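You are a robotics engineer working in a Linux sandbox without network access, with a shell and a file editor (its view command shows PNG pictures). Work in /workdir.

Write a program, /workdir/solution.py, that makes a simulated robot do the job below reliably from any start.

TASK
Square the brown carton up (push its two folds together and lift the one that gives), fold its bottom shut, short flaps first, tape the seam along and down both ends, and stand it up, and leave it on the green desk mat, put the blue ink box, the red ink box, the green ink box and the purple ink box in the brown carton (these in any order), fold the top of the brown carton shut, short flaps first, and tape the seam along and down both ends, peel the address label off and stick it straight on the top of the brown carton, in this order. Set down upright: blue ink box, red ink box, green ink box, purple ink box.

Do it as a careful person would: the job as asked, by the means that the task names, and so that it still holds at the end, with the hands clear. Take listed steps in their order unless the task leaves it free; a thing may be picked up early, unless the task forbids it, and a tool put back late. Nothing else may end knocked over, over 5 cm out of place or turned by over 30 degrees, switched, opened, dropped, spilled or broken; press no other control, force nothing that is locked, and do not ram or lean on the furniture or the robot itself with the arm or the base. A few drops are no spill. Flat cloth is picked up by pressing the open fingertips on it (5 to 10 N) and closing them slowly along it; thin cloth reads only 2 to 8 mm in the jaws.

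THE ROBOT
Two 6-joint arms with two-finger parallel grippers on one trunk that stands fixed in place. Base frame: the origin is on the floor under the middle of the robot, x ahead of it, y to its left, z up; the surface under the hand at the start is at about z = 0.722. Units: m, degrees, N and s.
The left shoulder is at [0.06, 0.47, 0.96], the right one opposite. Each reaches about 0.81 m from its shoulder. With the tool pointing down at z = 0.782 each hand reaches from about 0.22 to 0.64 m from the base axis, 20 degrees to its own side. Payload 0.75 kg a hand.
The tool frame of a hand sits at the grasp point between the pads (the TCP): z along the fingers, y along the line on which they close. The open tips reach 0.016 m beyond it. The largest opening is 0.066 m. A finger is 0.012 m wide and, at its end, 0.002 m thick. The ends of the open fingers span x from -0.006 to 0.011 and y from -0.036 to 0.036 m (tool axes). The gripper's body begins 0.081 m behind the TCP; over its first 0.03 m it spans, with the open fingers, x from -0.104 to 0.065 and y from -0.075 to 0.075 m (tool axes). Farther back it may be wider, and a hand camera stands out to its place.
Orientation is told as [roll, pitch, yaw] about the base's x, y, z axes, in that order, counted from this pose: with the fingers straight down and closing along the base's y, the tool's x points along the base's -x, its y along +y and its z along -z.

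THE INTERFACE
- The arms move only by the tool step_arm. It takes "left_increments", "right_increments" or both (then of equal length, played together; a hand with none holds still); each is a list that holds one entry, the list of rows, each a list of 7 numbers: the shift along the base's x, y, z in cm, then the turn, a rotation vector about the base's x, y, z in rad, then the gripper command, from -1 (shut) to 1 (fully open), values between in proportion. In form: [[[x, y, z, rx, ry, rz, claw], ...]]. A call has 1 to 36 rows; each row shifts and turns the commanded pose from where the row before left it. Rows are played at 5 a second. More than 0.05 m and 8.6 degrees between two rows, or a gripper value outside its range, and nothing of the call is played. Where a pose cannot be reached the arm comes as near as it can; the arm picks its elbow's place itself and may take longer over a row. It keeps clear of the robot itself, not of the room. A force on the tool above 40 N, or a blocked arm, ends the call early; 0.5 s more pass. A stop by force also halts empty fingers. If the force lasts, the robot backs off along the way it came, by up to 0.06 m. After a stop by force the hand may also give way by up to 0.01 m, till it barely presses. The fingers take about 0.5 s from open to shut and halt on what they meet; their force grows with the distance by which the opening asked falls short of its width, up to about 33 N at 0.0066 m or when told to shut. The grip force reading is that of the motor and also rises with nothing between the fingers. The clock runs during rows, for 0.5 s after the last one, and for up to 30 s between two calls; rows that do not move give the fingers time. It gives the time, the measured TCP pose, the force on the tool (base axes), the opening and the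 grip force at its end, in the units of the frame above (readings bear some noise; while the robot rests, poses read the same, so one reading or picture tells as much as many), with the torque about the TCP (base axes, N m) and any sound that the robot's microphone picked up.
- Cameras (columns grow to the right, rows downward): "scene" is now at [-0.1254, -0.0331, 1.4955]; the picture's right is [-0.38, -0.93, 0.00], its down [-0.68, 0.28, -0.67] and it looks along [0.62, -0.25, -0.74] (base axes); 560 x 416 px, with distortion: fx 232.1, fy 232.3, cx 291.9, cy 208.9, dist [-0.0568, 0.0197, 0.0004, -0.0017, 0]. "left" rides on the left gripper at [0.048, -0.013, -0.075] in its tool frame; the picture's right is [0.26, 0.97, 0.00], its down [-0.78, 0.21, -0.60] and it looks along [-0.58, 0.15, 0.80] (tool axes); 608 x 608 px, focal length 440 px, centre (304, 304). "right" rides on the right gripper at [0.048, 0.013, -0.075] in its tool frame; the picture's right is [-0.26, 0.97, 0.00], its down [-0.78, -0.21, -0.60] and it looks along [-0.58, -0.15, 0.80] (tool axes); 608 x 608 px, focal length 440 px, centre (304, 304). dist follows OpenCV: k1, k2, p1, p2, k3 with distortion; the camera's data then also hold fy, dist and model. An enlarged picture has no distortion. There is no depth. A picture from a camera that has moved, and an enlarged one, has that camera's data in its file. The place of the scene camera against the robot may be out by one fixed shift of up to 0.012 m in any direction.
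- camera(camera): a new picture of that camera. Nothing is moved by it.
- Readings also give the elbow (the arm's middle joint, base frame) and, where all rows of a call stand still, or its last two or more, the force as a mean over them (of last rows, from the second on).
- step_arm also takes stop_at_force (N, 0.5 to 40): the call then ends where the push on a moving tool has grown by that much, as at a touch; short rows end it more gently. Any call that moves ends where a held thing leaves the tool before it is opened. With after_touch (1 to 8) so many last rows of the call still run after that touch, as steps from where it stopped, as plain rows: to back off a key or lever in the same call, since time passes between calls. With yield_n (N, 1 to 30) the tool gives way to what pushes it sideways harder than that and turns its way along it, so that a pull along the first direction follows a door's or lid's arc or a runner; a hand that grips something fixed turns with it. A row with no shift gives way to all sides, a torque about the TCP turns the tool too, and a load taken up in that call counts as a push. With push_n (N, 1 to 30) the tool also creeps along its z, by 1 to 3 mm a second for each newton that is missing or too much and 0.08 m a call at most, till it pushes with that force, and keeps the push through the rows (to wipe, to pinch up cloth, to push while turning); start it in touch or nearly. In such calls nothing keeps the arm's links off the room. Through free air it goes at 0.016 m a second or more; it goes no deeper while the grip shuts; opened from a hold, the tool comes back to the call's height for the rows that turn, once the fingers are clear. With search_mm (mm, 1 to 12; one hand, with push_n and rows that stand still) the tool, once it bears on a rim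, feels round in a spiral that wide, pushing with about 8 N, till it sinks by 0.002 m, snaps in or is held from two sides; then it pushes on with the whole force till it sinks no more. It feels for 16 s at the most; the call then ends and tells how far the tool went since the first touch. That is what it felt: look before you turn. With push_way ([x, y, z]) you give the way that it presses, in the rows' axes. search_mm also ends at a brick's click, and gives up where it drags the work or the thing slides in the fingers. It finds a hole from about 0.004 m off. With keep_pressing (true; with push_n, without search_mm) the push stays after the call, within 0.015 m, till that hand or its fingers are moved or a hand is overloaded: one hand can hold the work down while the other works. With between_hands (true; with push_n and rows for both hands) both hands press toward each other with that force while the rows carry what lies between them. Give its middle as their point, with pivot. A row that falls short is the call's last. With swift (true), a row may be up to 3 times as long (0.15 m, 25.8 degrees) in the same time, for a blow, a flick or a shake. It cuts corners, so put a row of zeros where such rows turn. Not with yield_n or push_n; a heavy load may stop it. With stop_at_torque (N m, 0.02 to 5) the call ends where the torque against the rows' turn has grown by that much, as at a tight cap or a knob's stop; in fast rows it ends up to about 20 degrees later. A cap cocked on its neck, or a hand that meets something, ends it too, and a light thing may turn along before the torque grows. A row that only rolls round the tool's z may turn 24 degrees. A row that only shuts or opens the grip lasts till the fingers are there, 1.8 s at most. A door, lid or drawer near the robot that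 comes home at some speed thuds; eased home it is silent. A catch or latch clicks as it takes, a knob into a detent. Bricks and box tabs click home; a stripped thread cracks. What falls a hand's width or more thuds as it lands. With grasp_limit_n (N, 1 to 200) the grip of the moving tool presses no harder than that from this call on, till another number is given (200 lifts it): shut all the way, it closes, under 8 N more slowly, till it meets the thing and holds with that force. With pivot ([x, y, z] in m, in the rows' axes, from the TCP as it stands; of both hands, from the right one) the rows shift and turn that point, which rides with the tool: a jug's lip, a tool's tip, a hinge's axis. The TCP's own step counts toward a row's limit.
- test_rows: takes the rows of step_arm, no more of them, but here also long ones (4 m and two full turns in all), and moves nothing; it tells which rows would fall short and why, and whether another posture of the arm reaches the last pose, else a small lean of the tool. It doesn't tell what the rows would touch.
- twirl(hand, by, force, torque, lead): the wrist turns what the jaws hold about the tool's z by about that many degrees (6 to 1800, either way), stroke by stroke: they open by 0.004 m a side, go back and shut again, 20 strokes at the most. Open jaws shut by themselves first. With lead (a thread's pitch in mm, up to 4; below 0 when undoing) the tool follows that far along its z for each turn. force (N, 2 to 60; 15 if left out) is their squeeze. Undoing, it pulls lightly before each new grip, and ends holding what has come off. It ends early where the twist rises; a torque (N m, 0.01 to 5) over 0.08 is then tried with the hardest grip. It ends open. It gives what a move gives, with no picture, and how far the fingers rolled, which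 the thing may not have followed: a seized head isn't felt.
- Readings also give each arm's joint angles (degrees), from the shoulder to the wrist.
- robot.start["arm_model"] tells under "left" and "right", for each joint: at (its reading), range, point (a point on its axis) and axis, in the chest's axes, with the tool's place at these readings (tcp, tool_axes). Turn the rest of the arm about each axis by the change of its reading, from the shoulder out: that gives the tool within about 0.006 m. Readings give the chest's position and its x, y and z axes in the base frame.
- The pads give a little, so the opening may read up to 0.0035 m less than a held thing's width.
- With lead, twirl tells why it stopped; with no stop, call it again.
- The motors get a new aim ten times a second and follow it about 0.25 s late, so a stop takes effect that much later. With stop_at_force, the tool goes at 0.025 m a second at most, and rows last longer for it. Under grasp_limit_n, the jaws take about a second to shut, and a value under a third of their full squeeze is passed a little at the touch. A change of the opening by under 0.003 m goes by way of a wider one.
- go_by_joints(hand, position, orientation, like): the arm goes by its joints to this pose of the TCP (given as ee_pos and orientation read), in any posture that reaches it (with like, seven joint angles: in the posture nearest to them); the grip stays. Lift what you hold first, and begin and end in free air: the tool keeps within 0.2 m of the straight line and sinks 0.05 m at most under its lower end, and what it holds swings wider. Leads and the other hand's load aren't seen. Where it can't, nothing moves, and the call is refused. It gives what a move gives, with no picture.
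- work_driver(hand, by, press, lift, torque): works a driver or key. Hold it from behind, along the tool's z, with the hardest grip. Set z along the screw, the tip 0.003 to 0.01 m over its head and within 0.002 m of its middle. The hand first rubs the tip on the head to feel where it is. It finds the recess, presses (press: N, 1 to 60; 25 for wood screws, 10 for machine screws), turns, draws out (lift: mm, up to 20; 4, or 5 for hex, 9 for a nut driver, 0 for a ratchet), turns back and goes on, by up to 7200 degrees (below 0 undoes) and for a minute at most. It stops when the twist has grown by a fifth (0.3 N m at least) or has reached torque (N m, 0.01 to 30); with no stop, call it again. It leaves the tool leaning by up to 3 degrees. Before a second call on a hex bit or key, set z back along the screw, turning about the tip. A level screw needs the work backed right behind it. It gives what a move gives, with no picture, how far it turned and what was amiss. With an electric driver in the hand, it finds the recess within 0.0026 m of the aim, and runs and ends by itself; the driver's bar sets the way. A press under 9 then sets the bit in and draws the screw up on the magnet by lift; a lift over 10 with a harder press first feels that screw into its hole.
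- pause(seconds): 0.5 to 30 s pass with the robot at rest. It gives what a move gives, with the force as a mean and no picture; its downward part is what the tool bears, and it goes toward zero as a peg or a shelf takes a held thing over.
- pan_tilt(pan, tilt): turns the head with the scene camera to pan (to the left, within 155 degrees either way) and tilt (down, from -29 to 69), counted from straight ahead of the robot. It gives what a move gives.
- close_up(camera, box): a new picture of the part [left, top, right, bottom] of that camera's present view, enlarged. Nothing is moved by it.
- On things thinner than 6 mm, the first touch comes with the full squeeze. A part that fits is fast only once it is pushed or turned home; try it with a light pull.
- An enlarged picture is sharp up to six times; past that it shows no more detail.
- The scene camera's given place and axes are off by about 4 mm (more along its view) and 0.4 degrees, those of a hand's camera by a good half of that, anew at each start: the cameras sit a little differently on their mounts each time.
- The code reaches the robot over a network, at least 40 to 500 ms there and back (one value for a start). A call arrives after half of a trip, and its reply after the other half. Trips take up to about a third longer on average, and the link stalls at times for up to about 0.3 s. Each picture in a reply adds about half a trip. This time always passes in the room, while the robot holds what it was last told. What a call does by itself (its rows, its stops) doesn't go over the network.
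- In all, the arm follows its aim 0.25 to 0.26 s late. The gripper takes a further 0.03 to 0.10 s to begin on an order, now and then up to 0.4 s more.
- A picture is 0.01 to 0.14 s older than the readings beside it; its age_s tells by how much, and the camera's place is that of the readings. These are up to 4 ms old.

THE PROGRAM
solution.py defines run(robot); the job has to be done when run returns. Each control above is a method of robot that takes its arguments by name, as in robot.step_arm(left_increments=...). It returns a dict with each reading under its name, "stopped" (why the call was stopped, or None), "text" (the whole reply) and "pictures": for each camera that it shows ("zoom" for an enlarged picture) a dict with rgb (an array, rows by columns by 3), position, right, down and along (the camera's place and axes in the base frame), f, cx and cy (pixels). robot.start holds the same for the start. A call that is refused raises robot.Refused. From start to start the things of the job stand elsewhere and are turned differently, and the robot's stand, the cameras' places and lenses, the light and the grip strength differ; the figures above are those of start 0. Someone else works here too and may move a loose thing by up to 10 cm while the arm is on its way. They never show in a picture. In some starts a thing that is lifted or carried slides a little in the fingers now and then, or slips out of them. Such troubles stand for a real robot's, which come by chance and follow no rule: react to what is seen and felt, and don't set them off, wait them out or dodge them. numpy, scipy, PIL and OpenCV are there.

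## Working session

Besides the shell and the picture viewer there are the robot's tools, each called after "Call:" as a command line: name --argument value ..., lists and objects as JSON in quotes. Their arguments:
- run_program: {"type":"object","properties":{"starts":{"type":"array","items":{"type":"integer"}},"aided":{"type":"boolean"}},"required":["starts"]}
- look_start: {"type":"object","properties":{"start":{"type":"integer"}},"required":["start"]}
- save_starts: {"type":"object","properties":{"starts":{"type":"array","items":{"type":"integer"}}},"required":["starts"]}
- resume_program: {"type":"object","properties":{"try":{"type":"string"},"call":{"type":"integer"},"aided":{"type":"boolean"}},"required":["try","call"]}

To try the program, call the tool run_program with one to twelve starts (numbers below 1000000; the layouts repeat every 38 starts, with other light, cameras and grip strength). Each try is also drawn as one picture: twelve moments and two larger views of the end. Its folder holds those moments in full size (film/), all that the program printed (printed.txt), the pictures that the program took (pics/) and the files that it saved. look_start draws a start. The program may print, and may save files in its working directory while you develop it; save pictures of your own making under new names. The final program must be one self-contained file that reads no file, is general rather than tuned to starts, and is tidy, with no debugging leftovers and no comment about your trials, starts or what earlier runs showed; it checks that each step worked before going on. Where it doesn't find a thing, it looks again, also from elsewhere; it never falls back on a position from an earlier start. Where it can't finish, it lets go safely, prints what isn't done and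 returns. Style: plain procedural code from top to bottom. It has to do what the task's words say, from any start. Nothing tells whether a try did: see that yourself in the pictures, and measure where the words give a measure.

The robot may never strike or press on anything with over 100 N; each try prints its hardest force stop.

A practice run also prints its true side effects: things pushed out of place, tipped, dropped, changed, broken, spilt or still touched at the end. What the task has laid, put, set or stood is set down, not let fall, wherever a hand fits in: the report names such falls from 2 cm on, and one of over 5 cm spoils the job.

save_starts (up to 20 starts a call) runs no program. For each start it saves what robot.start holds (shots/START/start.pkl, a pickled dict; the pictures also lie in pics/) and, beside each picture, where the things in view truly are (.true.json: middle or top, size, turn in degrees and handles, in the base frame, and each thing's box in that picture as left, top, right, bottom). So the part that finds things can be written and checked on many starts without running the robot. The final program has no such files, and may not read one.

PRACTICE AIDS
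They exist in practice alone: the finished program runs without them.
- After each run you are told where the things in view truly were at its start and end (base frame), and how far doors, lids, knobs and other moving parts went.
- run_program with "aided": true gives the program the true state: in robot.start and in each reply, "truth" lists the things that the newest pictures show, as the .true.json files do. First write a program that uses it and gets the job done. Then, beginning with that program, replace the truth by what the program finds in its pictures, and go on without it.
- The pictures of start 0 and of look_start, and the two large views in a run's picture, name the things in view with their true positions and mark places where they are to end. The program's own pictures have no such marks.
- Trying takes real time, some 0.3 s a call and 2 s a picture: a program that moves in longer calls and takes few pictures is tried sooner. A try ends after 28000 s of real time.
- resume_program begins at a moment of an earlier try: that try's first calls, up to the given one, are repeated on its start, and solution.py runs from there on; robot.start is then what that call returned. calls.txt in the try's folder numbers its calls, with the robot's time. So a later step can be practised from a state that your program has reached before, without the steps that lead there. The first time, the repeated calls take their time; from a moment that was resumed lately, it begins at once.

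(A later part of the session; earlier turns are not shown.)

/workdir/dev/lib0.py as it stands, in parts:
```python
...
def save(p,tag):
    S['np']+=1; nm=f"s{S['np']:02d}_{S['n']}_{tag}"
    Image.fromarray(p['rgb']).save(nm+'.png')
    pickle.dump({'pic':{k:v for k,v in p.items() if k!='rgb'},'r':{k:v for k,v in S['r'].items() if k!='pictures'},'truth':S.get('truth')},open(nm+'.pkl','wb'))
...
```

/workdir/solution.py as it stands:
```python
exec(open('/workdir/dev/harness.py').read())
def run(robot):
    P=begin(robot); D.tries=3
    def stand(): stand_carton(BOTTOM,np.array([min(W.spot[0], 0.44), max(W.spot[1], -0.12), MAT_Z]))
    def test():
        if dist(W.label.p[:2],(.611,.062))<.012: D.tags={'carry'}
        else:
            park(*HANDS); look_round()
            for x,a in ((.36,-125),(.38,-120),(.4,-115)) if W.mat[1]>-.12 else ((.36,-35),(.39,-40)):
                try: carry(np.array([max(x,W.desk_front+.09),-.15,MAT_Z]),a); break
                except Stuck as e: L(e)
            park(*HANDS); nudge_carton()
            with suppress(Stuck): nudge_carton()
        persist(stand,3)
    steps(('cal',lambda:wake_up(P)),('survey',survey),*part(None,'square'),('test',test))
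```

Call:
run_program --starts '[295,79,84,94]' --aided true

```text
start 295: the program ran to its end; ended at 363 s after 214 calls; force stops 0; side effects: none; picture: runs/083_start295/film.png
truly, at the start (base frame, m): green desk mat top [0.47, -0.24, 0.722], turned -90.0 degrees; blue ink box middle [0.312, -0.056, 0.753], turned 29.0 degrees; brown carton inside top [0.465, -0.189, 0.795], turned -119.0 degrees; red ink box middle [0.366, 0.109, 0.751], turned -126.0 degrees; green ink box middle [0.429, 0.03, 0.751], turned -116.0 degrees; purple ink box middle [0.344, -0.14, 0.753], turned -89.0 degrees; address label middle [0.611, 0.062, 0.795], turned -88.0 degrees; brown carton back bottom flap middle [0.36, -0.291, 0.733], turned to 0.0 degrees (shut 90.0, open 0.0); brown carton back wall middle [0.44, -0.335, 0.733], turned to 178.0 degrees (shut 90.0, open 0.0); brown carton left bottom flap middle [0.446, -0.144, 0.73], turned to 0.0 degrees (shut 90.0, open 0.0); brown carton front bottom flap middle [0.428, -0.168, 0.724], turned to 0.0 degrees (shut 90.0, open 0.0); brown carton back top flap middle [0.52, -0.379, 0.733], turned to 0.0 degrees (shut 90.0, open 0.0); brown carton left wall middle [0.523, -0.186, 0.73], turned to 2.0 degrees (shut 90.0, open 0.0); label feeder middle [0.652, 0.063, 0.757], turned -88.0 degrees; brown carton front top flap middle [0.588, -0.257, 0.724], turned to 0.0 degrees (shut 90.0, open 0.0); brown carton left top flap middle [0.599, -0.229, 0.73], turned to 0.0 degrees (shut 90.0, open 0.0)
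truly, at the end (base frame, m): brown carton middle [0.355, -0.138, 0.848], turned -74.0 degrees; blue ink box middle [0.316, 0.133, 0.751], turned -20.0 degrees; brown carton inside top [0.424, -0.118, 0.898], turned -74.0 degrees; red ink box middle [0.366, 0.109, 0.751], turned -126.0 degrees; green ink box middle [0.436, 0.135, 0.751], turned -180.0 degrees; purple ink box middle [0.515, 0.131, 0.751], turned -1.0 degrees; address label middle [0.611, 0.062, 0.795], turned -88.0 degrees; brown carton right wall middle [0.453, -0.219, 0.848], turned to 87.2 degrees (shut 90.0, open 0.0); brown carton left wall middle [0.397, -0.023, 0.848], turned to 87.2 degrees (shut 90.0, open 0.0); brown carton left bottom flap middle [0.397, -0.023, 0.936], turned to 0.0 degrees (shut 90.0, open 0.0); brown carton right bottom flap middle [0.453, -0.219, 0.936], turned to -0.0 degrees (shut 90.0, open 0.0); brown carton right top flap middle [0.453, -0.219, 0.761], turned to -0.0 degrees (shut 90.0, open 0.0); brown carton left top flap middle [0.397, -0.024, 0.761], turned to 0.4 degrees (shut 90.0, open 0.0); brown carton back wall middle [0.495, -0.104, 0.848], turned to 92.8 degrees (shut 90.0, open 0.0); brown carton back bottom flap middle [0.495, -0.104, 0.94], turned to 0.0 degrees (shut 90.0, open 0.0); brown carton front bottom flap middle [0.355, -0.138, 0.94], turned to 0.1 degrees (shut 90.0, open 0.0)
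truly, parts that move: brown carton back bottom flap turns from 90 (shut) to 0 (open) degrees: 0 at the start, 0 to 0 on the way, 0 at the end; brown carton back wall turns from 90 (shut) to 0 (open) degrees: 178 at the start, 45 to 178 on the way, 92.8 at the end; brown carton left bottom flap turns from 90 (shut) to 0 (open) degrees: 0 at the start, 0 to 0 on the way, 0 at the end; brown carton front bottom flap turns from 90 (shut) to 0 (open) degrees: 0 at the start, 0 to 0.1 on the way, 0.1 at the end; brown carton back top flap turns from 90 (shut) to 0 (open) degrees: 0 at the start, 0 to 0 on the way, 0 at the end; brown carton left wall turns from 90 (shut) to 0 (open) degrees: 2 at the start, 2 to 135 on the way, 87.2 at the end; brown carton front top flap turns from 90 (shut) to 0 (open) degrees: 0 at the start, 0 to 0.2 on the way, 0.2 at the end; brown carton left top flap turns from 90 (shut) to 0 (open) degrees: 0 at the start, 0 to 0.4 on the way, 0.4 at the end

start 79: the program ran to its end; ended at 467 s after 218 calls; force stops 0; side effects: none; picture: runs/083_start79/film.png
truly, at the start (base frame, m): brown carton middle [0.39, -0.137, 0.724], turned -97.0 degrees; green desk mat top [0.42, -0.19, 0.722], turned -90.0 degrees; blue ink box middle [0.282, 0.066, 0.751], turned -1.0 degrees; brown carton inside top [0.341, -0.132, 0.795], turned -97.0 degrees; red ink box middle [0.296, 0.136, 0.751], turned 103.0 degrees; green ink box middle [0.39, 0.073, 0.751], turned 116.0 degrees; purple ink box middle [0.367, 0.142, 0.751], turned -82.0 degrees; address label middle [0.561, 0.132, 0.795], turned -122.0 degrees; label feeder middle [0.596, 0.111, 0.757], turned -122.0 degrees; brown carton left bottom flap middle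 [0.307, -0.097, 0.73], turned to 0.0 degrees (shut 90.0, open 0.0); brown carton front bottom flap middle [0.3, -0.126, 0.724], turned to 0.0 degrees (shut 90.0, open 0.0); brown carton left wall middle [0.394, -0.108, 0.73], turned to 2.0 degrees (shut 90.0, open 0.0); brown carton back bottom flap middle [0.283, -0.265, 0.733], turned to 0.0 degrees (shut 90.0, open 0.0); brown carton back wall middle [0.373, -0.276, 0.733], turned to 178.0 degrees (shut 90.0, open 0.0); brown carton left top flap middle [0.481, -0.118, 0.73], turned to 0.0 degrees (shut 90.0, open 0.0); brown carton front top flap middle [0.481, -0.148, 0.724], turned to 0.0 degrees (shut 90.0, open 0.0)
truly, at the end (base frame, m): brown carton middle [0.342, -0.139, 0.848], turned -78.0 degrees; blue ink box middle [0.282, 0.066, 0.751], turned -1.0 degrees; brown carton inside top [0.413, -0.124, 0.898], turned -78.0 degrees; red ink box middle [0.296, 0.136, 0.751], turned 103.0 degrees; green ink box middle [0.26, 0.19, 0.751], turned -20.0 degrees; purple ink box middle [0.367, 0.142, 0.751], turned -82.0 degrees; address label middle [0.561, 0.132, 0.795], turned -122.0 degrees; brown carton right wall middle [0.433, -0.222, 0.848], turned to 92.0 degrees (shut 90.0, open 0.0); brown carton left wall middle [0.391, -0.022, 0.848], turned to 92.0 degrees (shut 90.0, open 0.0); brown carton right bottom flap middle [0.433, -0.221, 0.936], turned to 0.4 degrees (shut 90.0, open 0.0); brown carton left bottom flap middle [0.391, -0.022, 0.936], turned to 0.1 degrees (shut 90.0, open 0.0); brown carton left top flap middle [0.391, -0.022, 0.761], turned to 0.3 degrees (shut 90.0, open 0.0); brown carton right top flap middle [0.433, -0.222, 0.761], turned to -0.0 degrees (shut 90.0, open 0.0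); brown carton back wall middle [0.482, -0.105, 0.848], turned to 88.0 degrees (shut 90.0, open 0.0); brown carton back bottom flap middle [0.482, -0.105, 0.94], turned to 0.0 degrees (shut 90.0, open 0.0); brown carton front bottom flap middle [0.343, -0.139, 0.94], turned to 0.9 degrees (shut 90.0, open 0.0)
truly, parts that move: brown carton left bottom flap turns from 90 (shut) to 0 (open) degrees: 0 at the start, 0 to 0.1 on the way, 0.1 at the end; brown carton front bottom flap turns from 90 (shut) to 0 (open) degrees: 0 at the start, 0 to 0.9 on the way, 0.9 at the end; brown carton left wall turns from 90 (shut) to 0 (open) degrees: 2 at the start, 2 to 135 on the way, 92 at the end; brown carton back bottom flap turns from 90 (shut) to 0 (open) degrees: 0 at the start, 0 to 0 on the way, 0 at the end; brown carton back wall turns from 90 (shut) to 0 (open) degrees: 178 at the start, 45 to 178 on the way, 88 at the end; brown carton left top flap turns from 90 (shut) to 0 (open) degrees: 0 at the start, 0 to 0.3 on the way, 0.3 at the end; brown carton front top flap turns from 90 (shut) to 0 (open) degrees: 0 at the start, 0 to 0.3 on the way, 0.2 at the end; brown carton back top flap turns from 90 (shut) to 0 (open) degrees: 0 at the start, 0 to 0 on the way, 0 at the end

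start 84: the program ran to its end; ended at 536 s after 253 calls; force stops 0; side effects: none; picture: runs/083_start84/film.png
truly, at the start (base frame, m): brown carton middle [0.39, -0.207, 0.724], turned -110.0 degrees; green desk mat top [0.37, -0.19, 0.722], turned -90.0 degrees; blue ink box middle [0.241, 0.088, 0.751], turned 120.0 degrees; brown carton inside top [0.343, -0.19, 0.795], turned -110.0 degrees; red ink box middle [0.291, 0.164, 0.751], turned -69.0 degrees; green ink box middle [0.399, 0.042, 0.751], turned -159.0 degrees; purple ink box middle [0.377, 0.117, 0.751], turned 90.0 degrees; address label middle [0.47, 0.119, 0.795], turned -88.0 degrees; label feeder middle [0.51, 0.12, 0.757], turned -88.0 degrees; brown carton left bottom flap middle [0.318, -0.148, 0.73], turned to 0.0 degrees (shut 90.0, open 0.0); brown carton front bottom flap middle [0.304, -0.175, 0.724], turned to 0.0 degrees (shut 90.0, open 0.0); brown carton left wall middle [0.4, -0.179, 0.73], turned to 2.0 degrees (shut 90.0, open 0.0); brown carton back bottom flap middle [0.256, -0.307, 0.733], turned to 0.0 degrees (shut 90.0, open 0.0); brown carton left top flap middle [0.482, -0.209, 0.73], turned to 0.0 degrees (shut 90.0, open 0.0); brown carton front top flap middle [0.475, -0.238, 0.724], turned to 0.0 degrees (shut 90.0, open 0.0); brown carton back wall middle [0.342, -0.338, 0.733], turned to 178.0 degrees (shut 90.0, open 0.0)
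truly, at the end (base frame, m): brown carton middle [0.309, -0.137, 0.848], turned -75.0 degrees; blue ink box middle [0.241, 0.088, 0.751], turned 120.0 degrees; brown carton inside top [0.378, -0.119, 0.898], turned -75.0 degrees; red ink box middle [0.291, 0.164, 0.751], turned -69.0 degrees; green ink box middle [0.344, 0.187, 0.751], turned -179.0 degrees; purple ink box middle [0.377, 0.117, 0.751], turned 90.0 degrees; address label middle [0.47, 0.119, 0.795], turned -88.0 degrees; brown carton right wall middle [0.404, -0.219, 0.848], turned to 88.3 degrees (shut 90.0, open 0.0); brown carton left wall middle [0.353, -0.022, 0.848], turned to 88.3 degrees (shut 90.0, open 0.0); brown carton left bottom flap middle [0.353, -0.022, 0.936], turned to 0.0 degrees (shut 90.0, open 0.0); brown carton right bottom flap middle [0.404, -0.219, 0.936], turned to 0.0 degrees (shut 90.0, open 0.0); brown carton right top flap middle [0.404, -0.219, 0.761], turned to 0.1 degrees (shut 90.0, open 0.0); brown carton left top flap middle [0.353, -0.022, 0.761], turned to 0.0 degrees (shut 90.0, open 0.0); brown carton back wall middle [0.449, -0.105, 0.848], turned to 91.7 degrees (shut 90.0, open 0.0); brown carton back bottom flap middle [0.449, -0.105, 0.94], turned to 0.0 degrees (shut 90.0, open 0.0); brown carton front bottom flap middle [0.309, -0.137, 0.94], turned to 0.5 degrees (shut 90.0, open 0.0)
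truly, parts that move: brown carton left bottom flap turns from 90 (shut) to 0 (open) degrees: 0 at the start, 0 to 0.1 on the way, 0 at the end; brown carton front bottom flap turns from 90 (shut) to 0 (open) degrees: 0 at the start, 0 to 0.5 on the way, 0.5 at the end; brown carton left wall turns from 90 (shut) to 0 (open) degrees: 2 at the start, 2 to 135 on the way, 88.3 at the end; brown carton back bottom flap turns from 90 (shut) to 0 (open) degrees: 0 at the start, 0 to 0 on the way, 0 at the end; brown carton left top flap turns from 90 (shut) to 0 (open) degrees: 0 at the start, 0 to 0 on the way, 0 at the end; brown carton front top flap turns from 90 (shut) to 0 (open) degrees: 0 at the start, 0 to 0.1 on the way, 0.1 at the end; brown carton back wall turns from 90 (shut) to 0 (open) degrees: 178 at the start, 45 to 178 on the way, 91.7 at the end; brown carton right bottom flap turns from 90 (shut) to 0 (open) degrees: -0 at the start, -0 to -0 on the way, 0 at the end

start 94: the program ran to its end; ended at 466 s after 254 calls; force stops 0; side effects: none; picture: runs/083_start94/film.png
truly, at the start (base frame, m): brown carton middle [0.472, -0.085, 0.724], turned -96.0 degrees; green desk mat top [0.47, -0.09, 0.722], turned -90.0 degrees; blue ink box middle [0.378, 0.166, 0.751], turned 46.0 degrees; brown carton inside top [0.423, -0.08, 0.795], turned -96.0 degrees; red ink box middle [0.362, 0.252, 0.751], turned -64.0 degrees; green ink box middle [0.514, 0.183, 0.751], turned -73.0 degrees; purple ink box middle [0.451, 0.26, 0.751], turned 61.0 degrees; address label middle [0.629, 0.224, 0.795], turned -110.0 degrees; brown carton front bottom flap middle [0.382, -0.076, 0.724], turned to 0.0 degrees (shut 90.0, open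 0.0); brown carton left bottom flap middle [0.389, -0.046, 0.73], turned to 0.0 degrees (shut 90.0, open 0.0); brown carton back bottom flap middle [0.367, -0.215, 0.733], turned to 0.0 degrees (shut 90.0, open 0.0); brown carton left wall middle [0.476, -0.056, 0.73], turned to 2.0 degrees (shut 90.0, open 0.0); brown carton back wall middle [0.457, -0.225, 0.733], turned to 178.0 degrees (shut 90.0, open 0.0); brown carton left top flap middle [0.563, -0.065, 0.73], turned to 0.0 degrees (shut 90.0, open 0.0); label feeder middle [0.667, 0.21, 0.757], turned -110.0 degrees; brown carton front top flap middle [0.563, -0.095, 0.724], turned to 0.0 degrees (shut 90.0, open 0.0)
truly, at the end (base frame, m): brown carton middle [0.372, -0.134, 0.848], turned -75.0 degrees; blue ink box middle [0.314, 0.288, 0.751], turned -44.0 degrees; brown carton inside top [0.442, -0.116, 0.898], turned -75.0 degrees; red ink box middle [0.379, 0.287, 0.751], turned -180.0 degrees; green ink box middle [0.512, 0.286, 0.751], turned -90.0 degrees; purple ink box middle [0.451, 0.26, 0.751], turned 61.0 degrees; address label middle [0.629, 0.224, 0.795], turned -110.0 degrees; brown carton left wall middle [0.417, -0.019, 0.848], turned to 88.8 degrees (shut 90.0, open 0.0); brown carton right wall middle [0.468, -0.216, 0.848], turned to 88.8 degrees (shut 90.0, open 0.0); brown carton left bottom flap middle [0.417, -0.019, 0.936], turned to 0.1 degrees (shut 90.0, open 0.0); brown carton right bottom flap middle [0.468, -0.216, 0.936], turned to -0.0 degrees (shut 90.0, open 0.0); brown carton left top flap middle [0.417, -0.019, 0.761], turned to 0.0 degrees (shut 90.0, open 0.0); brown carton right top flap middle [0.468, -0.216, 0.761], turned to -0.0 degrees (shut 90.0, open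 0.0); brown carton back wall middle [0.512, -0.101, 0.848], turned to 91.2 degrees (shut 90.0, open 0.0); brown carton back bottom flap middle [0.512, -0.101, 0.94], turned to 0.0 degrees (shut 90.0, open 0.0); brown carton front bottom flap middle [0.372, -0.134, 0.94], turned to 0.1 degrees (shut 90.0, open 0.0)
truly, parts that move: brown carton front bottom flap turns from 90 (shut) to 0 (open) degrees: 0 at the start, 0 to 0.1 on the way, 0.1 at the end; brown carton left bottom flap turns from 90 (shut) to 0 (open) degrees: 0 at the start, 0 to 0.1 on the way, 0.1 at the end; brown carton back bottom flap turns from 90 (shut) to 0 (open) degrees: 0 at the start, 0 to 0 on the way, 0 at the end; brown carton left wall turns from 90 (shut) to 0 (open) degrees: 2 at the start, 2 to 135 on the way, 88.8 at the end; brown carton back wall turns from 90 (shut) to 0 (open) degrees: 178 at the start, 45 to 178 on the way, 91.2 at the end; brown carton left top flap turns from 90 (shut) to 0 (open) degrees: 0 at the start, 0 to 0 on the way, 0 at the end; brown carton front top flap turns from 90 (shut) to 0 (open) degrees: 0 at the start, 0 to 0.1 on the way, 0.1 at the end; brown carton back top flap turns from 90 (shut) to 0 (open) degrees: 0 at the start, 0 to 0.5 on the way, 0.5 at the end
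```

```bash
cd /workdir; cp /tmp/solution_082.py solution.py; for d in runs/083_*; do echo $d; sed -n '/mark square/,$p' $d/log.txt | grep -v "ink box\|tape gun" | cut -c1-170; done
```

```text
runs/083_start295
== mark square call 181 t 305.1
184 carton 405 -208 -97 no truth q 95 1 0 x1
189 choose carry l(63,0,0.012) r1.00 r(63,-10,0.012) r1.00 1s
189 choose carry l(63,0,0.012) r1.00 r(63,-10,0.012) r1.00 1s
196 carton 405 -209 -97 err 1 -2 0 y0.1 t0 skew 89/88 flaps 0 0 0 0 / 0 - 0 - (0 - 0 0) q 96 1 0 x1
200 carry l e 0 0 -1 F -1 10 3 | r e 2 -1 0 F 2 -7 3 | 405 -210 796 y-96 up 0 -90 0 s89.4 
205 carry l e -6 -3 -3 F 5 -1 -5 | r e 1 -3 1 F -4 -8 1 | 414 -163 897 y-84 up 1 -45 -45 s86.8 0 - 0 0
209 carry l e -3 -3 3 F -1 5 2 | r e 1 -1 1 F -7 -8 1 | 427 -119 899 y-74 up 0 0 -90 s87.4 0 - 0 0
211 carry l e -5 -2 1 F -9 11 3 | r e 2 0 1 F -2 -7 3 | 427 -117 848 y-74 up 0 0 -90 s87.2 0 - 0 0
213 carton 428 -116 -73 err 2 1 -1 y1.0 t0 skew 86/87 flaps 0 0 0 0 / 0 - 0 0 (0 - 0 -) q 93 2 10 x3
== mark test call 214 t 362.9
runs/083_start79
== mark square call 126 t 232.2
130 carton 388 -170 -97 no truth q 97 1 1 x1
135 choose carry None 0s
135 choose nudge_carton None 0s
135 choose nudge_carton r(454 -283 722,369 929 0,0.075,-15,180) r1.00 0s
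140 carton 395 -117 -81 no truth q 97 1 0 x3
140 choose carry None 0s
140 choose nudge_carton l(302 -23 722,152 -988 0,0.015,25,0) r1.00 0s
140 choose nudge_carton r(302 -23 722,152 -988 0,0.015,35,45) r0.81 0s
145 carton 396 -118 -81 no truth q 98 1 0 x3
145 choose carry None 0s
145 choose nudge_carton l(304 -34 722,151 -988 0,0.015,25,0) r1.00 0s
145 choose nudge_carton r(304 -34 722,151 -988 0,0.015,35,45) r1.00 0s
151 carton 396 -125 -79 no truth q 98 1 1 x3
151 choose carry None 0s
151 choose nudge_carton None 0s
151 choose nudge_carton None 0s
the carton lies where no hand can move it
151 choose carry l(56,20,0.024) r0.85 r(49,0,0.012) r1.00 0s
151 choose carry l(56,20,0.024) r0.85 r(49,0,0.012) r1.00 0s
156 carton 396 -125 -79 err 1 -2 0 y-0.3 t0 skew 82/81 flaps 0 0 0 0 / 0 - 0 0 (0 - 0 -) q 98 1 1 x1
173 carton 365 -126 -47 err 0 -1 0 y0.1 t0 skew 68/68 flaps 0 0 0 0 / - - 0 0 (0 1 0 0) q 90 1 1 x1
177 choose nudge_carton l(370 -16 722,845 -535 0,0.075,35,-45) r0.97 0s
177 choose nudge_carton r(370 -16 722,845 -535 0,0.075,15,0) r1.00 0s
182 carton 400 -157 -65 no truth q 98 2 0 x3
182 choose nudge_carton None 0s
182 choose nudge_carton r(384 -307 722,-425 905 0,0.045,-15,180) r1.00 0s
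187 carton 397 -137 -68 no truth q 98 1 1 x3
188 carton 397 -136 -68 no truth q 98 1 0 x1
193 choose carry l(63,10,0.024) r0.68 r(56,-10,0.012) r1.00 1s
193 choose carry l(63,10,0.024) r0.68 r(56,-10,0.012) r1.00 1s
200 carton 397 -136 -68 err 1 -2 0 y0.1 t0 skew 91/90 flaps 0 0 0 0 / 0 - 0 - (0 - 0 0) q 98 1 1 x1
217 carton 414 -121 -77 err 1 2 -1 y0.7 t0 skew 90/92 flaps 0 0 0 0 / 0 - 0 0 (0 - 0 -) q 96 1 10 x3
== mark test call 218 t 466.9
runs/083_start84
== mark square call 139 t 246.6
142 carton 354 -169 -85 no truth q 92 2 1 x1
147 choose carry None 0s
147 choose nudge_carton None 0s
147 choose nudge_carton r(316 -276 722,430 903 0,0.06,-15,180) r1.00 0s
152 carton 373 -125 -85 no truth q 94 3 1 x3
152 choose carry None 0s
152 choose nudge_carton None 0s
152 choose nudge_carton r(459 -218 722,430 903 0,0.015,35,45) r1.00 0s
157 carton 373 -117 -82 no truth q 94 2 1 x3
157 choose carry None 0s
157 choose nudge_carton l(281 -20 722,-129 -992 0,0.015,25,0) r1.00 0s
157 choose nudge_carton r(281 -20 722,132 -991 0,0.015,35,45) r0.01 0s
162 carton 373 -117 -82 no truth q 95 2 1 x3
162 choose carry None 0s
162 choose nudge_carton l(282 -29 722,-125 -992 0,0.015,25,0) r1.00 0s
162 choose nudge_carton r(282 -29 722,136 -991 0,0.015,-15,180) r0.65 0s
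167 carton 373 -120 -81 no truth q 95 3 2 x3
167 choose carry None 0s
167 choose nudge_carton None 0s
167 choose nudge_carton None 0s
the carton lies where no hand can move it
167 choose carry l(56,20,0.024) r0.85 r(49,-20,0.024) r1.00 0s
167 choose carry l(56,20,0.024) r0.85 r(49,-20,0.024) r1.00 0s
174 carton 373 -120 -81 err 3 -2 0 y-0.0 t0 skew 83/81 flaps 0 0 0 0 / 0 - 0 - (0 - 0 0) q 95 3 1 x1
190 carton 388 -151 -40 err 4 0 0 y0.9 t1 skew 90/89 flaps 0 0 0 0 / - 0 0 0 (0 - 0 0) q 93 3 1 x1
196 choose nudge_carton l(359 -24 722,904 -427 0,0.075,-15,180) r1.00 0s
196 choose nudge_carton r(417 -278 722,-904 427 0,0.075,-15,180) r1.00 0s
201 carton 349 -124 -54 no truth q 92 3 1 x3
201 choose nudge_carton l(349 9 722,777 -630 0,0.075,-15,180) r1.00 0s
201 choose nudge_carton r(324 -9 722,777 -630 0,0.075,-15,180) r1.00 0s
206 carton 373 -150 -65 no truth q 95 3 1 x3
207 carton 374 -151 -65 no truth q 95 3 1 x1
212 choose carry l(63,0,0.012) r1.00 r(56,0,0.012) r1.00 0s
212 choose carry l(63,0,0.012) r1.00 r(56,0,0.012) r1.00 0s
217 carton 373 -150 -65 err 3 0 0 y0.5 t0 skew 71/70 flaps 0 0 0 0 / - 0 0 0 (0 - 0 0) q 94 3 1 x1
230 carton 373 -90 -76 err 3 -1 0 y-0.2 t0 skew 72/70 flaps 0 0 0 0 / 0 - 0 0 (0 - 0 -) q 95 3 1 x1
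230 choose carry l(63,10,0.024) r0.53 r(63,0,0.012) r1.00 1s
230 choose carry l(63,10,0.024) r0.53 r(63,0,0.012) r1.00 1s
235 carton 373 -91 -76 err 4 -2 0 y0.0 t0 skew 72/70 flaps 0 0 0 0 / 0 - 0 - (0 - 0 0) q 95 3 0 x1
252 carton 383 -110 -74 err 2 5 -1 y1.2 t0 skew 85/88 flaps 0 0 0 0 / 0 - 0 0 (0 - 0 -) q 90 3 9 x3
== mark test call 253 t 535.6
runs/083_start94
== mark square call 178 t 304.4
181 carton 385 -47 -93 no truth q 96 2 1 x1
186 choose carry l(56,-20,0.024) r1.00 r(56,0,0.024) r1.00 0s
186 choose carry l(56,-20,0.024) r1.00 r(56,0,0.024) r1.00 0s
193 carton 386 -48 -93 err 3 -3 0 y-0.4 t0 skew 90/89 flaps 0 0 0 0 / 0 - 0 - (0 - 0 0) q 95 2 1 x1
207 carton 370 -147 -124 err 2 0 0 y0.1 t0 skew 88/89 flaps 0 0 0 0 / 0 - 0 0 (0 - 0 -) q 95 1 1 x1
213 choose nudge_carton None 0s
213 choose nudge_carton r(375 -279 722,562 827 0,0.09,-15,180) r1.00 0s
218 carton 399 -91 -109 no truth q 95 2 1 x3
218 choose nudge_carton l(359 33 722,-555 -832 0,0.075,-15,180) r1.00 0s
218 choose nudge_carton r(440 -213 722,555 832 0,0.06,-15,180) r1.00 0s
223 carton 383 -120 -95 no truth q 97 2 1 x3
224 carton 383 -120 -95 no truth q 97 2 0 x1
229 choose carry l(56,0,0.012) r1.00 r(63,-10,0.012) r1.00 1s
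229 choose carry l(56,0,0.012) r1.00 r(63,-10,0.012) r1.00 1s
236 carton 383 -119 -95 err 1 -2 0 y0.1 t0 skew 73/71 flaps 0 0 0 0 / 0 - 0 - (0 - 0 0) q 97 2 0 x1
253 carton 443 -113 -75 err 1 3 -1 y0.5 t0 skew 87/89 flaps 0 0 0 0 / 0 - 0 0 (0 - 0 -) q 92 1 10 x3
== mark test call 254 t 465.6
```

```bash
cd /workdir; cmp solution.py /tmp/solution_082.py && echo same; diff -r src /tmp/src_082 | head -150; ls; ls runs | tail -20
```

```text
same
diff -r src/60_carton.py /tmp/src_082/60_carton.py
4c4
<     """Straight pushes on the lying carton's rim (place, way, length), those first that bring it nearest to goal."""
---
>     """Straight pushes on the flat carton's rim (place, way, length), those first that bring it nearest to goal."""
11c11
<     middle, aim = (at_height(middle_of(carton), 0.74) for carton in (W.carton, goal))
---
>     middle, aim = (at_height(c.p + 0.07 * c.R[:, 0], 0.74) for c in (W.carton, goal))
13,14c13
<     width, drag_radius = (0.345, 0.13) if W.carton.skew <= 30 else (OUTSIDE[0], 0.1)
<     rim, along = (points @ turn(Z, yaw).T for points in outline(rectangle([width, 0.25]), 0.03))
---
>     rim, along = (points @ turn(Z, yaw).T for points in outline(rectangle([0.345, 0.25]), 0.03))
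21c20
<             turned = 0.015 * np.cross(lever, way)[2] / (drag_radius ** 2 + lever @ lever)
---
>             turned = 0.015 * np.cross(lever, way)[2] / (0.13 ** 2 + lever @ lever)
30,34d28
< def choose_either_hand(path_of, choices, touching):
<     options = [choose(path_of, {hand: choices}, touching, move_inks=False) for hand in HANDS]
<     return max(filter(None, options), key=lambda ways: max(way.score for way in ways.values()), default=None)
< 
< 
47,48c41,42
<     ways = choose_either_hand(path_of, choices, ["desk", *CARTON])
<     if not ways:
---
>     options = [choose(path_of, {hand: choices}, ["desk", *CARTON], move_inks=False) for hand in HANDS]
>     if not any(options):
49a44
>     ways = max(filter(None, options), key=lambda ways: max(way.score for way in ways.values()))
161,183d155
< def nudge_carton():
<     """Push the open, lying carton by one of its ends toward where both hands can take it."""
<     def path_of(hand, point, way, length, lean, swing):
<         R, p = leaning(yaw_of(way) + swing, lean), at_height(point, middle[2])
<         return [pose(p - 0.05 * way + 0.1 * Z, R, 0.0), pose(p - 0.04 * way), pose(p + (length - 0.005) * way)]
< 
<     middle = middle_of(W.carton)
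<     goal = resting(W.carton, W.spot, turn(Z, ROLLING_YAW - yaw_of(seam_of(W.carton))) @ W.carton.R)
<     pushes = [push for push in best_pushes(goal, 0.0028) if abs((push[0] - middle) @ W.carton.R[:, 2]) < 0.1]
<     stances = ((25, 0), (-25, 180), (35, 45), (35, -45), (15, 0), (-15, 180))
<     ways = choose_either_hand(path_of, [(*push, *stance) for push in pushes[:100] for stance in stances], CARTON)
<     if not ways:
<         raise Stuck("the carton lies where no hand can move it")
<     (hand, way), = ways.items()
<     go_to_start(ways)
<     path = path_of(hand, *way.choice)
<     if move(hand, *path, speed=0.05):
<         move(hand, path[1], path[0])
<     park(hand)
<     by = np.r_[way.choice[2] * way.choice[1][:2], ROLLING_YAW - yaw_of(seam_of(W.carton))]
<     see_carton(others=[placed(W.carton, by * [0.7, 0.7, share]) for share in (0.3, 0.7)])
< 
< 
203a176,178
>     goal = resting(W.carton, place, turning(1) @ W.carton.R)
>     goal.skew = 90.0
>     make_room(footprint(goal, resting(goal, (place + W.carton.p) / 2, turning(0.5) @ W.carton.R)), 0.05)
208,214d182
<     for _ in range(6):
<         if not is_lying(W.carton) or choose(path_of, dict.fromkeys(HANDS, choices), ignore=CARTON):
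<             break
<         nudge_carton()
<     goal = resting(W.carton, place, turning(1) @ W.carton.R)
<     goal.skew = 90.0
<     make_room(footprint(goal, resting(goal, (place + W.carton.p) / 2, turning(0.5) @ W.carton.R)), 0.05)
dev
pics
runs
shots
solution.py
src
start0
tools
078_start256
079_start256
080_start256
081_start256
082_start286
082_start287
082_start288
082_start289
082_start290
082_start291
082_start292
082_start293
082_start294
082_start295
082_start296
082_start297
083_start295
083_start79
083_start84
083_start94
```

```bash
cd /workdir; ls runs/082_start288; ls runs/082_start288/pics | tail -40; tail -30 runs/082_start288/printed.txt; grep -n "def .*tape" src/*.py
```

```text
calls.txt
film
film.png
pics
printed.txt
solution.py
757_right.json
757_right.png
763_zoom.json
763_zoom.png
774_right.json
774_right.png
777_right.json
777_right.png
786_zoom.json
786_zoom.png
794_right.json
794_right.png
796_right.json
796_right.png
802_zoom.json
802_zoom.png
809_right.json
809_right.png
811_zoom.json
811_zoom.png
812_zoom.json
812_zoom.png
816_zoom.json
816_zoom.png
847_zoom.json
847_zoom.png
852_zoom.json
852_zoom.png
948_zoom.json
948_zoom.png
953_zoom.json
953_zoom.png
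954_zoom.json
954_zoom.png
956_zoom.json
956_zoom.png
960_zoom.json
960_zoom.png
970_zoom.json
970_zoom.png
The job is done.
src/70_tape.py:110:def roll_tape(path, push):
src/70_tape.py:150:def tape_strokes(first, last):
src/70_tape.py:163:def lay_tape():
src/70_tape.py:197:def shows_tape(view, places, margin):
src/70_tape.py:206:def is_taped():
src/70_tape.py:220:def tape_seam():
src/90_run.py:16:def tape_bottom():
src/90_run.py:40:def tape_top():
```

```bash
cd /workdir; sed -n 158,250p src/60_carton.py; grep -n "def choose" -A48 src/*.py | sed -n 1,90p
```

```text
    return carton.R[:, 0] * np.sign(carton.R[:, 0] @ heading(-60))


def nudge_carton():
    """Push the open, lying carton by one of its ends toward where both hands can take it."""
    def path_of(hand, point, way, length, lean, swing):
        R, p = leaning(yaw_of(way) + swing, lean), at_height(point, middle[2])
        return [pose(p - 0.05 * way + 0.1 * Z, R, 0.0), pose(p - 0.04 * way), pose(p + (length - 0.005) * way)]

    middle = middle_of(W.carton)
    goal = resting(W.carton, W.spot, turn(Z, ROLLING_YAW - yaw_of(seam_of(W.carton))) @ W.carton.R)
    pushes = [push for push in best_pushes(goal, 0.0028) if abs((push[0] - middle) @ W.carton.R[:, 2]) < 0.1]
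    stances = ((25, 0), (-25, 180), (35, 45), (35, -45), (15, 0), (-15, 180))
    ways = choose_either_hand(path_of, [(*push, *stance) for push in pushes[:100] for stance in stances], CARTON)
    if not ways:
        raise Stuck("the carton lies where no hand can move it")
    (hand, way), = ways.items()
    go_to_start(ways)
    path = path_of(hand, *way.choice)
    if move(hand, *path, speed=0.05):
        move(hand, path[1], path[0])
    park(hand)
    by = np.r_[way.choice[2] * way.choice[1][:2], ROLLING_YAW - yaw_of(seam_of(W.carton))]
    see_carton(others=[placed(W.carton, by * [0.7, 0.7, share]) for share in (0.3, 0.7)])


def carry(place, yaw, tumble=0):
    """Clamp the carton between both hands and set it down there, its seam along yaw, its near side rolled up by tumble."""
    def turning(share):
        seam = seam_of(W.carton)
        return turn(Z, share * wrap(yaw - yaw_of(seam))) @ turn(-seam, share * tumble)

    def path_of(hand, lean, side, offset):
        carton, seam = W.carton, seam_of(W.carton)
        end = seam if hand == "right" else -seam
        middle = middle_of(carton)
        out = turn(-seam, side - tumble / 2) @ Z
        R, reach = frame(-sin(lean) * end - cos(lean) * out, x=-out), (OUTSIDE[0] / 2 + 0.001) * end + offset * out
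        last = resting(carton, place, turning(1) @ carton.R).p
        top = MAT_Z + 0.175 if tumble else middle[2] + (0.002 if W.packed else 0.02)
        stations = [(at_height(middle + t * (last - middle), top), turning(t)) for t in np.linspace(0, 1, 7)]
        return ([pose(middle + reach + 0.028 * end + 0.03 * out, R, OPEN), pose(middle + reach + 0.02 * end, R),
                 pose(middle + reach)]
                + [pose(p + spin @ reach, spin @ R) for p, spin in stations + [(last, turning(1))]]
                + [pose(last + turning(1) @ (reach + 0.025 * end))])

    sides = (0, -10, 10, -20, -30) if tumble else (0, -20, 20, -40, -55)
    choices = [(lean, side, offset) for side in sides for lean in (56, 49, 63, 70) for offset in (0.012, 0.024)]
    if not tumble and not is_lying(W.carton) and flap_angles(SHORT).min() > 70:
        choices += [(lean, side, 0.03) for lean in (40, 32, 25) for side in (-20, -40, -55, -70)]
    for _ in range(6):
        if not is_lying(W.carton) or choose(path_of, dict.fromkeys(HANDS, choices), ignore=CARTON):
            break
        nudge_carton()
    goal = resting(W.carton, place, turning(1) @ W.carton.R)
    goal.skew = 90.0
    make_room(footprint(goal, resting(goal, (place + W.carton.p) / 2, turning(0.5) @ W.carton.R)), 0.05)
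    paths = get_ready("turn the carton", path_of, dict.fromkeys(HANDS, choices), see_carton, ignore=CARTON)
    goal = resting(goal, place, turning(1) @ W.carton.R)
    move_both({hand: paths[hand][1:2] for hand in HANDS})
    settle(*HANDS)
    move_both({hand: paths[hand][2:3] for hand in HANDS}, speed=0.04)
    for i, share in enumerate([0, *np.linspace(0, 1, 7), 1], 2):
        squeeze = 8 * turning(share) @ seam_of(W.carton)
        W.arm["left"].push, W.arm["right"].push = squeeze, -squeeze
        move_both({hand: paths[hand][i:i + 1] for hand in HANDS}, speed=0.05, rest=3 * (i == 2))
        if i in (2, 6, 9, 10): debug("carry")
    relax(*HANDS)
    move_both({hand: paths[hand][-1:] for hand in HANDS}, speed=0.03)
    know_carton(goal)
    see_carton(others=fallen(goal) if tumble else ())


def stand_carton(end_up, place):
    """Roll the carton over, a quarter turn at a time, until that end is up."""
    for _ in range(5):
        if not is_lying(W.carton) and upper_end(W.carton) == end_up:
            return
        if not -102 < yaw_of(seam_of(W.carton)) < -68:
            carry(W.spot, ROLLING_YAW)
        points = W.carton.R[:, 2] * (1 if end_up == TOP else -1)
        carry(place, ROLLING_YAW, -90 if points[0] > 0.3 else 90)
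    raise Stuck("the carton does not stand")
src/25_plan.py:48:def choose(path_of, choices, touching=(), ignore=(), move_inks=True):
src/25_plan.py-49-    """For one or both hands, the choice whose path (path_of(hand, *choice)) has most room; None if none has any."""
src/25_plan.py-50-    count = 1 if len(choices) == 1 else 6
src/25_plan.py-51-    ways = {hand: ways_for(hand, path_of, choices[hand], touching, ignore, count, move_inks) for hand in choices}
src/25_plan.py-52-    if not all(ways.values()):
src/25_plan.py-53-        return None
src/25_plan.py-54-    if len(ways) == 1:
src/25_plan.py-55-        return {hand: ways[hand][0] for hand in ways}
src/25_plan.py-56-    for hand in HANDS:
src/25_plan.py-57-        for way in ways[hand]:
src/25_plan.py-58-            way.balls = [arm_balls(hand, *way.steps[i]) for i in np.linspace(0, len(way.steps) - 1, 5).astype(int)]
src/25_plan.py-59-
src/25_plan.py-60-    def score(pair):
src/25_plan.py-61-        apart = min(gap_between(a, b) for a, b in zip(pair[0].balls, pair[1].balls))
src/25_plan.py-62-        return min(pair[0].score, pair[1].score, apart / 0.025) + 0.1 * (pair[0].score + pair[1].score) * (apart > 0)
src/25_plan.py-63-
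src/25_plan.py-64-    best = max(product(ways["left"], ways["right"]), key=score)
src/25_plan.py-65-    return dict(zip(HANDS, best)) if score(best) > 0 else None
src/25_plan.py-66-
src/25_plan.py-67-
src/25_plan.py-68-def go_to_start(ways):
src/25_plan.py-69-    """Take the hands to where their ways begin; an idle hand makes way."""
src/25_plan.py-70-    for hand, way in ways.items():
src/25_plan.py-71-        q, gap = way.steps[0]
src/25_plan.py-72-        mate = W.arm[other(hand)]
src/25_plan.py-73-        in_the_way = gap_between(arm_balls(hand, q, gap), arm_balls(other(hand), mate.q, mate.gap)) < 0.04
src/25_plan.py-74-        if not is_busy(other(hand)) and (len(ways) == 1 or hand == "left" and in_the_way):
src/25_plan.py-75-            park(other(hand))
src/25_plan.py-76-        travel(hand, q, None if W.arm[hand].load else gap)
src/25_plan.py-77-
src/25_plan.py-78-
src/25_plan.py-79-def get_ready(task, path_of, choices, look_again, touching=(), ignore=(), move_inks=True):
src/25_plan.py-80-    """Bring the hands to the start of their best paths, and give these paths as a fresh look shows them."""
src/25_plan.py-81-    for _ in range(6):
src/25_plan.py-82-        ways = choose(path_of, choices, touching, ignore, move_inks)
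src/25_plan.py-83-        if ways is None:
src/25_plan.py-84-            raise Stuck("there is no room to " + task)
src/25_plan.py-85-        swept = np.vstack([arm_balls(hand, *step) for hand, way in ways.items() for step in way.steps])
src/25_plan.py-86-        if move_inks and make_room(swept, 0.004, touching):
src/25_plan.py-87-            continue
src/25_plan.py-88-        planned = {hand: path_of(hand, *way.choice)[0] for hand, way in ways.items()}
src/25_plan.py-89-        go_to_start(ways)
src/25_plan.py-90-        look_again()
src/25_plan.py-91-        paths = {hand: path_of(hand, *way.choice) for hand, way in ways.items()}
src/25_plan.py-92-        if all(dist(aim.p, paths[hand][0].p) < 0.012 and angle_between(aim.R, paths[hand][0].R) < 8
src/25_plan.py-93-               for hand, aim in planned.items()):
src/25_plan.py-94-            if any(dist(aim.p, W.arm[hand].p) > 0.012 for hand, aim in planned.items()):  # They made way for the look.
src/25_plan.py-95-                go_to_start(ways)
src/25_plan.py-96-            return paths
--
src/60_carton.py:30:def choose_either_hand(path_of, choices, touching):
src/60_carton.py-31-    options = [choose(path_of, {hand: choices}, touching, move_inks=False) for hand in HANDS]
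src/60_carton.py-32-    return max(filter(None, options), key=lambda ways: max(way.score for way in ways.values()), default=None)
src/60_carton.py-33-
src/60_carton.py-34-
src/60_carton.py-35-def push_flat_carton(goal, per_degree, snags):
src/60_carton.py-36-    """Slide the flat carton toward that place with a fingertip, but not from where it has snagged; False if no hand can."""
src/60_carton.py-37-    def path_of(hand, point, way, length, lean, swing):
src/60_carton.py-38-        R = leaning(yaw_of(way) + swing, lean)
src/60_carton.py-39-        point = point + 0.014 * min(R[:, 2] @ way, 0) * way  # A finger that trails meets the rim above its tip.
src/60_carton.py-40-        start = point - 0.018 * way
src/60_carton.py-41-        return [pose(start + 0.07 * Z, R, 0.0), pose(start - 0.004 * Z), pose(point + (length - 0.005) * way)]
src/60_carton.py-42-
src/60_carton.py-43-    stances = ((0, 0), (0, 180), (20, 0), (25, 70), (25, -70), (38, 90), (38, -90), (12, 180), (22, 180))
src/60_carton.py-44-    pushes = [push for push in best_pushes(goal, per_degree) if all(dist(push[0], snag) > 0.04 for snag in snags)
src/60_carton.py-45-              and push[0][0] > W.desk_front + 0.03 and min(dist(push[0][:2], p[:2]) for p in SHOULDER.values()) < 0.62]
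src/60_carton.py-46-    choices = [(*push, *stance) for push in pushes[:150] for stance in stances]
src/60_carton.py-47-    ways = choose_either_hand(path_of, choices, ["desk", *CARTON])
src/60_carton.py-48-    if not ways:
src/60_carton.py-49-        return False
src/60_carton.py-50-    (hand, way), = ways.items()
src/60_carton.py-51-    start, end = (at_height(aim.p, MAT_Z + 0.003) for aim in path_of(hand, *way.choice)[1:])
src/60_carton.py-52-    before = W.carton
src/60_carton.py-53-    go_to_start(ways)
src/60_carton.py-54-    see_carton()
src/60_carton.py-55-    if dist(W.carton.p, before.p) < 0.008 and move(hand, pose(start + 0.009 * Z)):
src/60_carton.py-56-        high = feel_ground(hand)[hand]
src/60_carton.py-57-        if not move(hand, pose(start + (high + MAT_Z - ground_at(start, -0.006)) * Z), pose(end + high * Z), speed=0.05):
src/60_carton.py-58-            snags.append(way.choice[0])
src/60_carton.py-59-        shift(hand, 0.07 * Z - 0.015 * way.choice[1])
src/60_carton.py-60-        see_carton()
src/60_carton.py-61-    return True
src/60_carton.py-62-
src/60_carton.py-63-
src/60_carton.py-64-def right_fold(skew):
src/60_carton.py-65-    along = W.carton.R[:, 0]
src/60_carton.py-66-    return at_height(W.carton.p, MAT_Z + 0.002) + 0.102 * along + 0.14 * (cos(skew) * along + sin(skew) * Z)
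src/60_carton.py-67-
src/60_carton.py-68-
src/60_carton.py-69-def path_to_folds(hand, lean, roll, swing):
```

```bash
cd /workdir; sed -n 195,240p src/70_tape.py; python3 - <<'E'
import glob,os
from PIL import Image, ImageDraw
starts=[286,287,288,289,290,291,292,293,294,296,297]
W=400
sheet=Image.new("RGB",(4*W,3*W))
for i,s in enumerate(starts):
    fs=sorted(glob.glob(f"runs/082_start{s}/pics/*_right.png")+glob.glob(f"runs/082_start{s}/pics/*_left.png"),key=lambda f:int(os.path.basename(f).split('_')[0]))
    print(s,[os.path.basename(f) for f in fs[-8:]])
    im=Image.open(fs[-1]).resize((W,W)); ImageDraw.Draw(im).text((5,5),f"{s} {os.path.basename(fs[-1])}",fill=(255,0,0))
    sheet.paste(im,((i%4)*W,(i//4)*W))
sheet.save("/tmp/far_end.png")
E
```

```text
def shows_tape(view, places, margin):
    """Whether there is tape, which is more orange than the card beside it, at all these places of the seam."""
    across = np.cross(Z, seam_of(W.carton))
    points = np.array([[on_seam(*place) + side * across for side in (-0.048, -0.008, 0.008, 0.048)] for place in places])
    orange = sample(cv2.blur(view.hue[..., 0] - view.hue[..., 1], (5, 5)), project(view, points))
    debug("orange", I(100 * (orange[:, 1:3].min(1) - orange[:, ::3].mean(1))))
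    return (orange[:, 1:3].min(1) > orange[:, ::3].mean(1) + margin).all()


def is_taped():
    """Look at the seam and the left end from the head, and at the right end from the right hand."""
    def path_of(hand, swing, lean, roll):
        R = leaning(yaw_of(-seam_of(W.carton)) - swing, lean, roll)
        return [pose(looking_at(hand, on_seam(0, -0.02), R, 0.24) + 0.02 * Z, R, OPEN)]

    choices = [(swing, *stance) for swing in (25, 40, 55) for stance in ((10, 0), (0, 0), (70, 180), (60, 180))]
    get_ready("look at the tape", path_of, {"right": choices}, lambda: see_carton(LONG), move_inks=False)
    view, depths = look(W.carton.p, 0.18), (-0.012, -0.032)
    return (shows_tape(hand_look("right"), [(0, depth) for depth in depths], 0.035)
            & shows_tape(view, [(along, 0) for along in np.linspace(0.013, 0.195, 14)], 0.15)
            & shows_tape(view, [(OUTSIDE[0], depth) for depth in depths], 0.045))


def tape_seam():
    hold_flaps_shut()
    take_gun()
    lay_tape()
    ease_off("right")
    ease_off("left")
    park("left")
    put_gun_back()
    if not is_taped():
        raise Stuck("the tape does not cover the whole seam")
286 ['682_right.png', '694_right.png', '697_left.png', '699_left.png', '714_left.png', '720_right.png', '732_right.png', '931_right.png']
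287 ['746_right.png', '748_right.png', '769_right.png', '771_right.png', '788_right.png', '790_right.png', '808_right.png', '1009_right.png']
288 ['755_right.png', '757_right.png', '774_right.png', '777_right.png', '794_right.png', '796_right.png', '809_right.png', '1012_right.png']
289 ['687_left.png', '692_right.png', '706_right.png', '709_left.png', '726_left.png', '731_right.png', '745_right.png', '944_right.png']
290 ['794_right.png', '807_right.png', '813_left.png', '816_left.png', '833_left.png', '836_right.png', '854_right.png', '1054_right.png']
291 ['816_right.png', '819_left.png', '837_left.png', '842_right.png', '858_right.png', '862_right.png', '879_right.png', '1081_right.png']
292 ['869_right.png', '871_right.png', '884_right.png', '886_right.png', '901_right.png', '903_right.png', '918_right.png', '1235_right.png']
293 ['712_left.png', '715_right.png', '734_right.png', '737_left.png', '757_left.png', '763_right.png', '779_right.png', '979_right.png']
294 ['665_left.png', '668_right.png', '688_right.png', '691_left.png', '708_left.png', '713_right.png', '732_right.png', '937_right.png']
296 ['762_right.png', '764_right.png', '777_right.png', '779_right.png', '795_right.png', '797_right.png', '813_right.png', '1016_right.png']
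297 ['699_right.png', '701_right.png', '715_right.png', '717_right.png', '728_right.png', '730_right.png', '747_right.png', '943_right.png']
```

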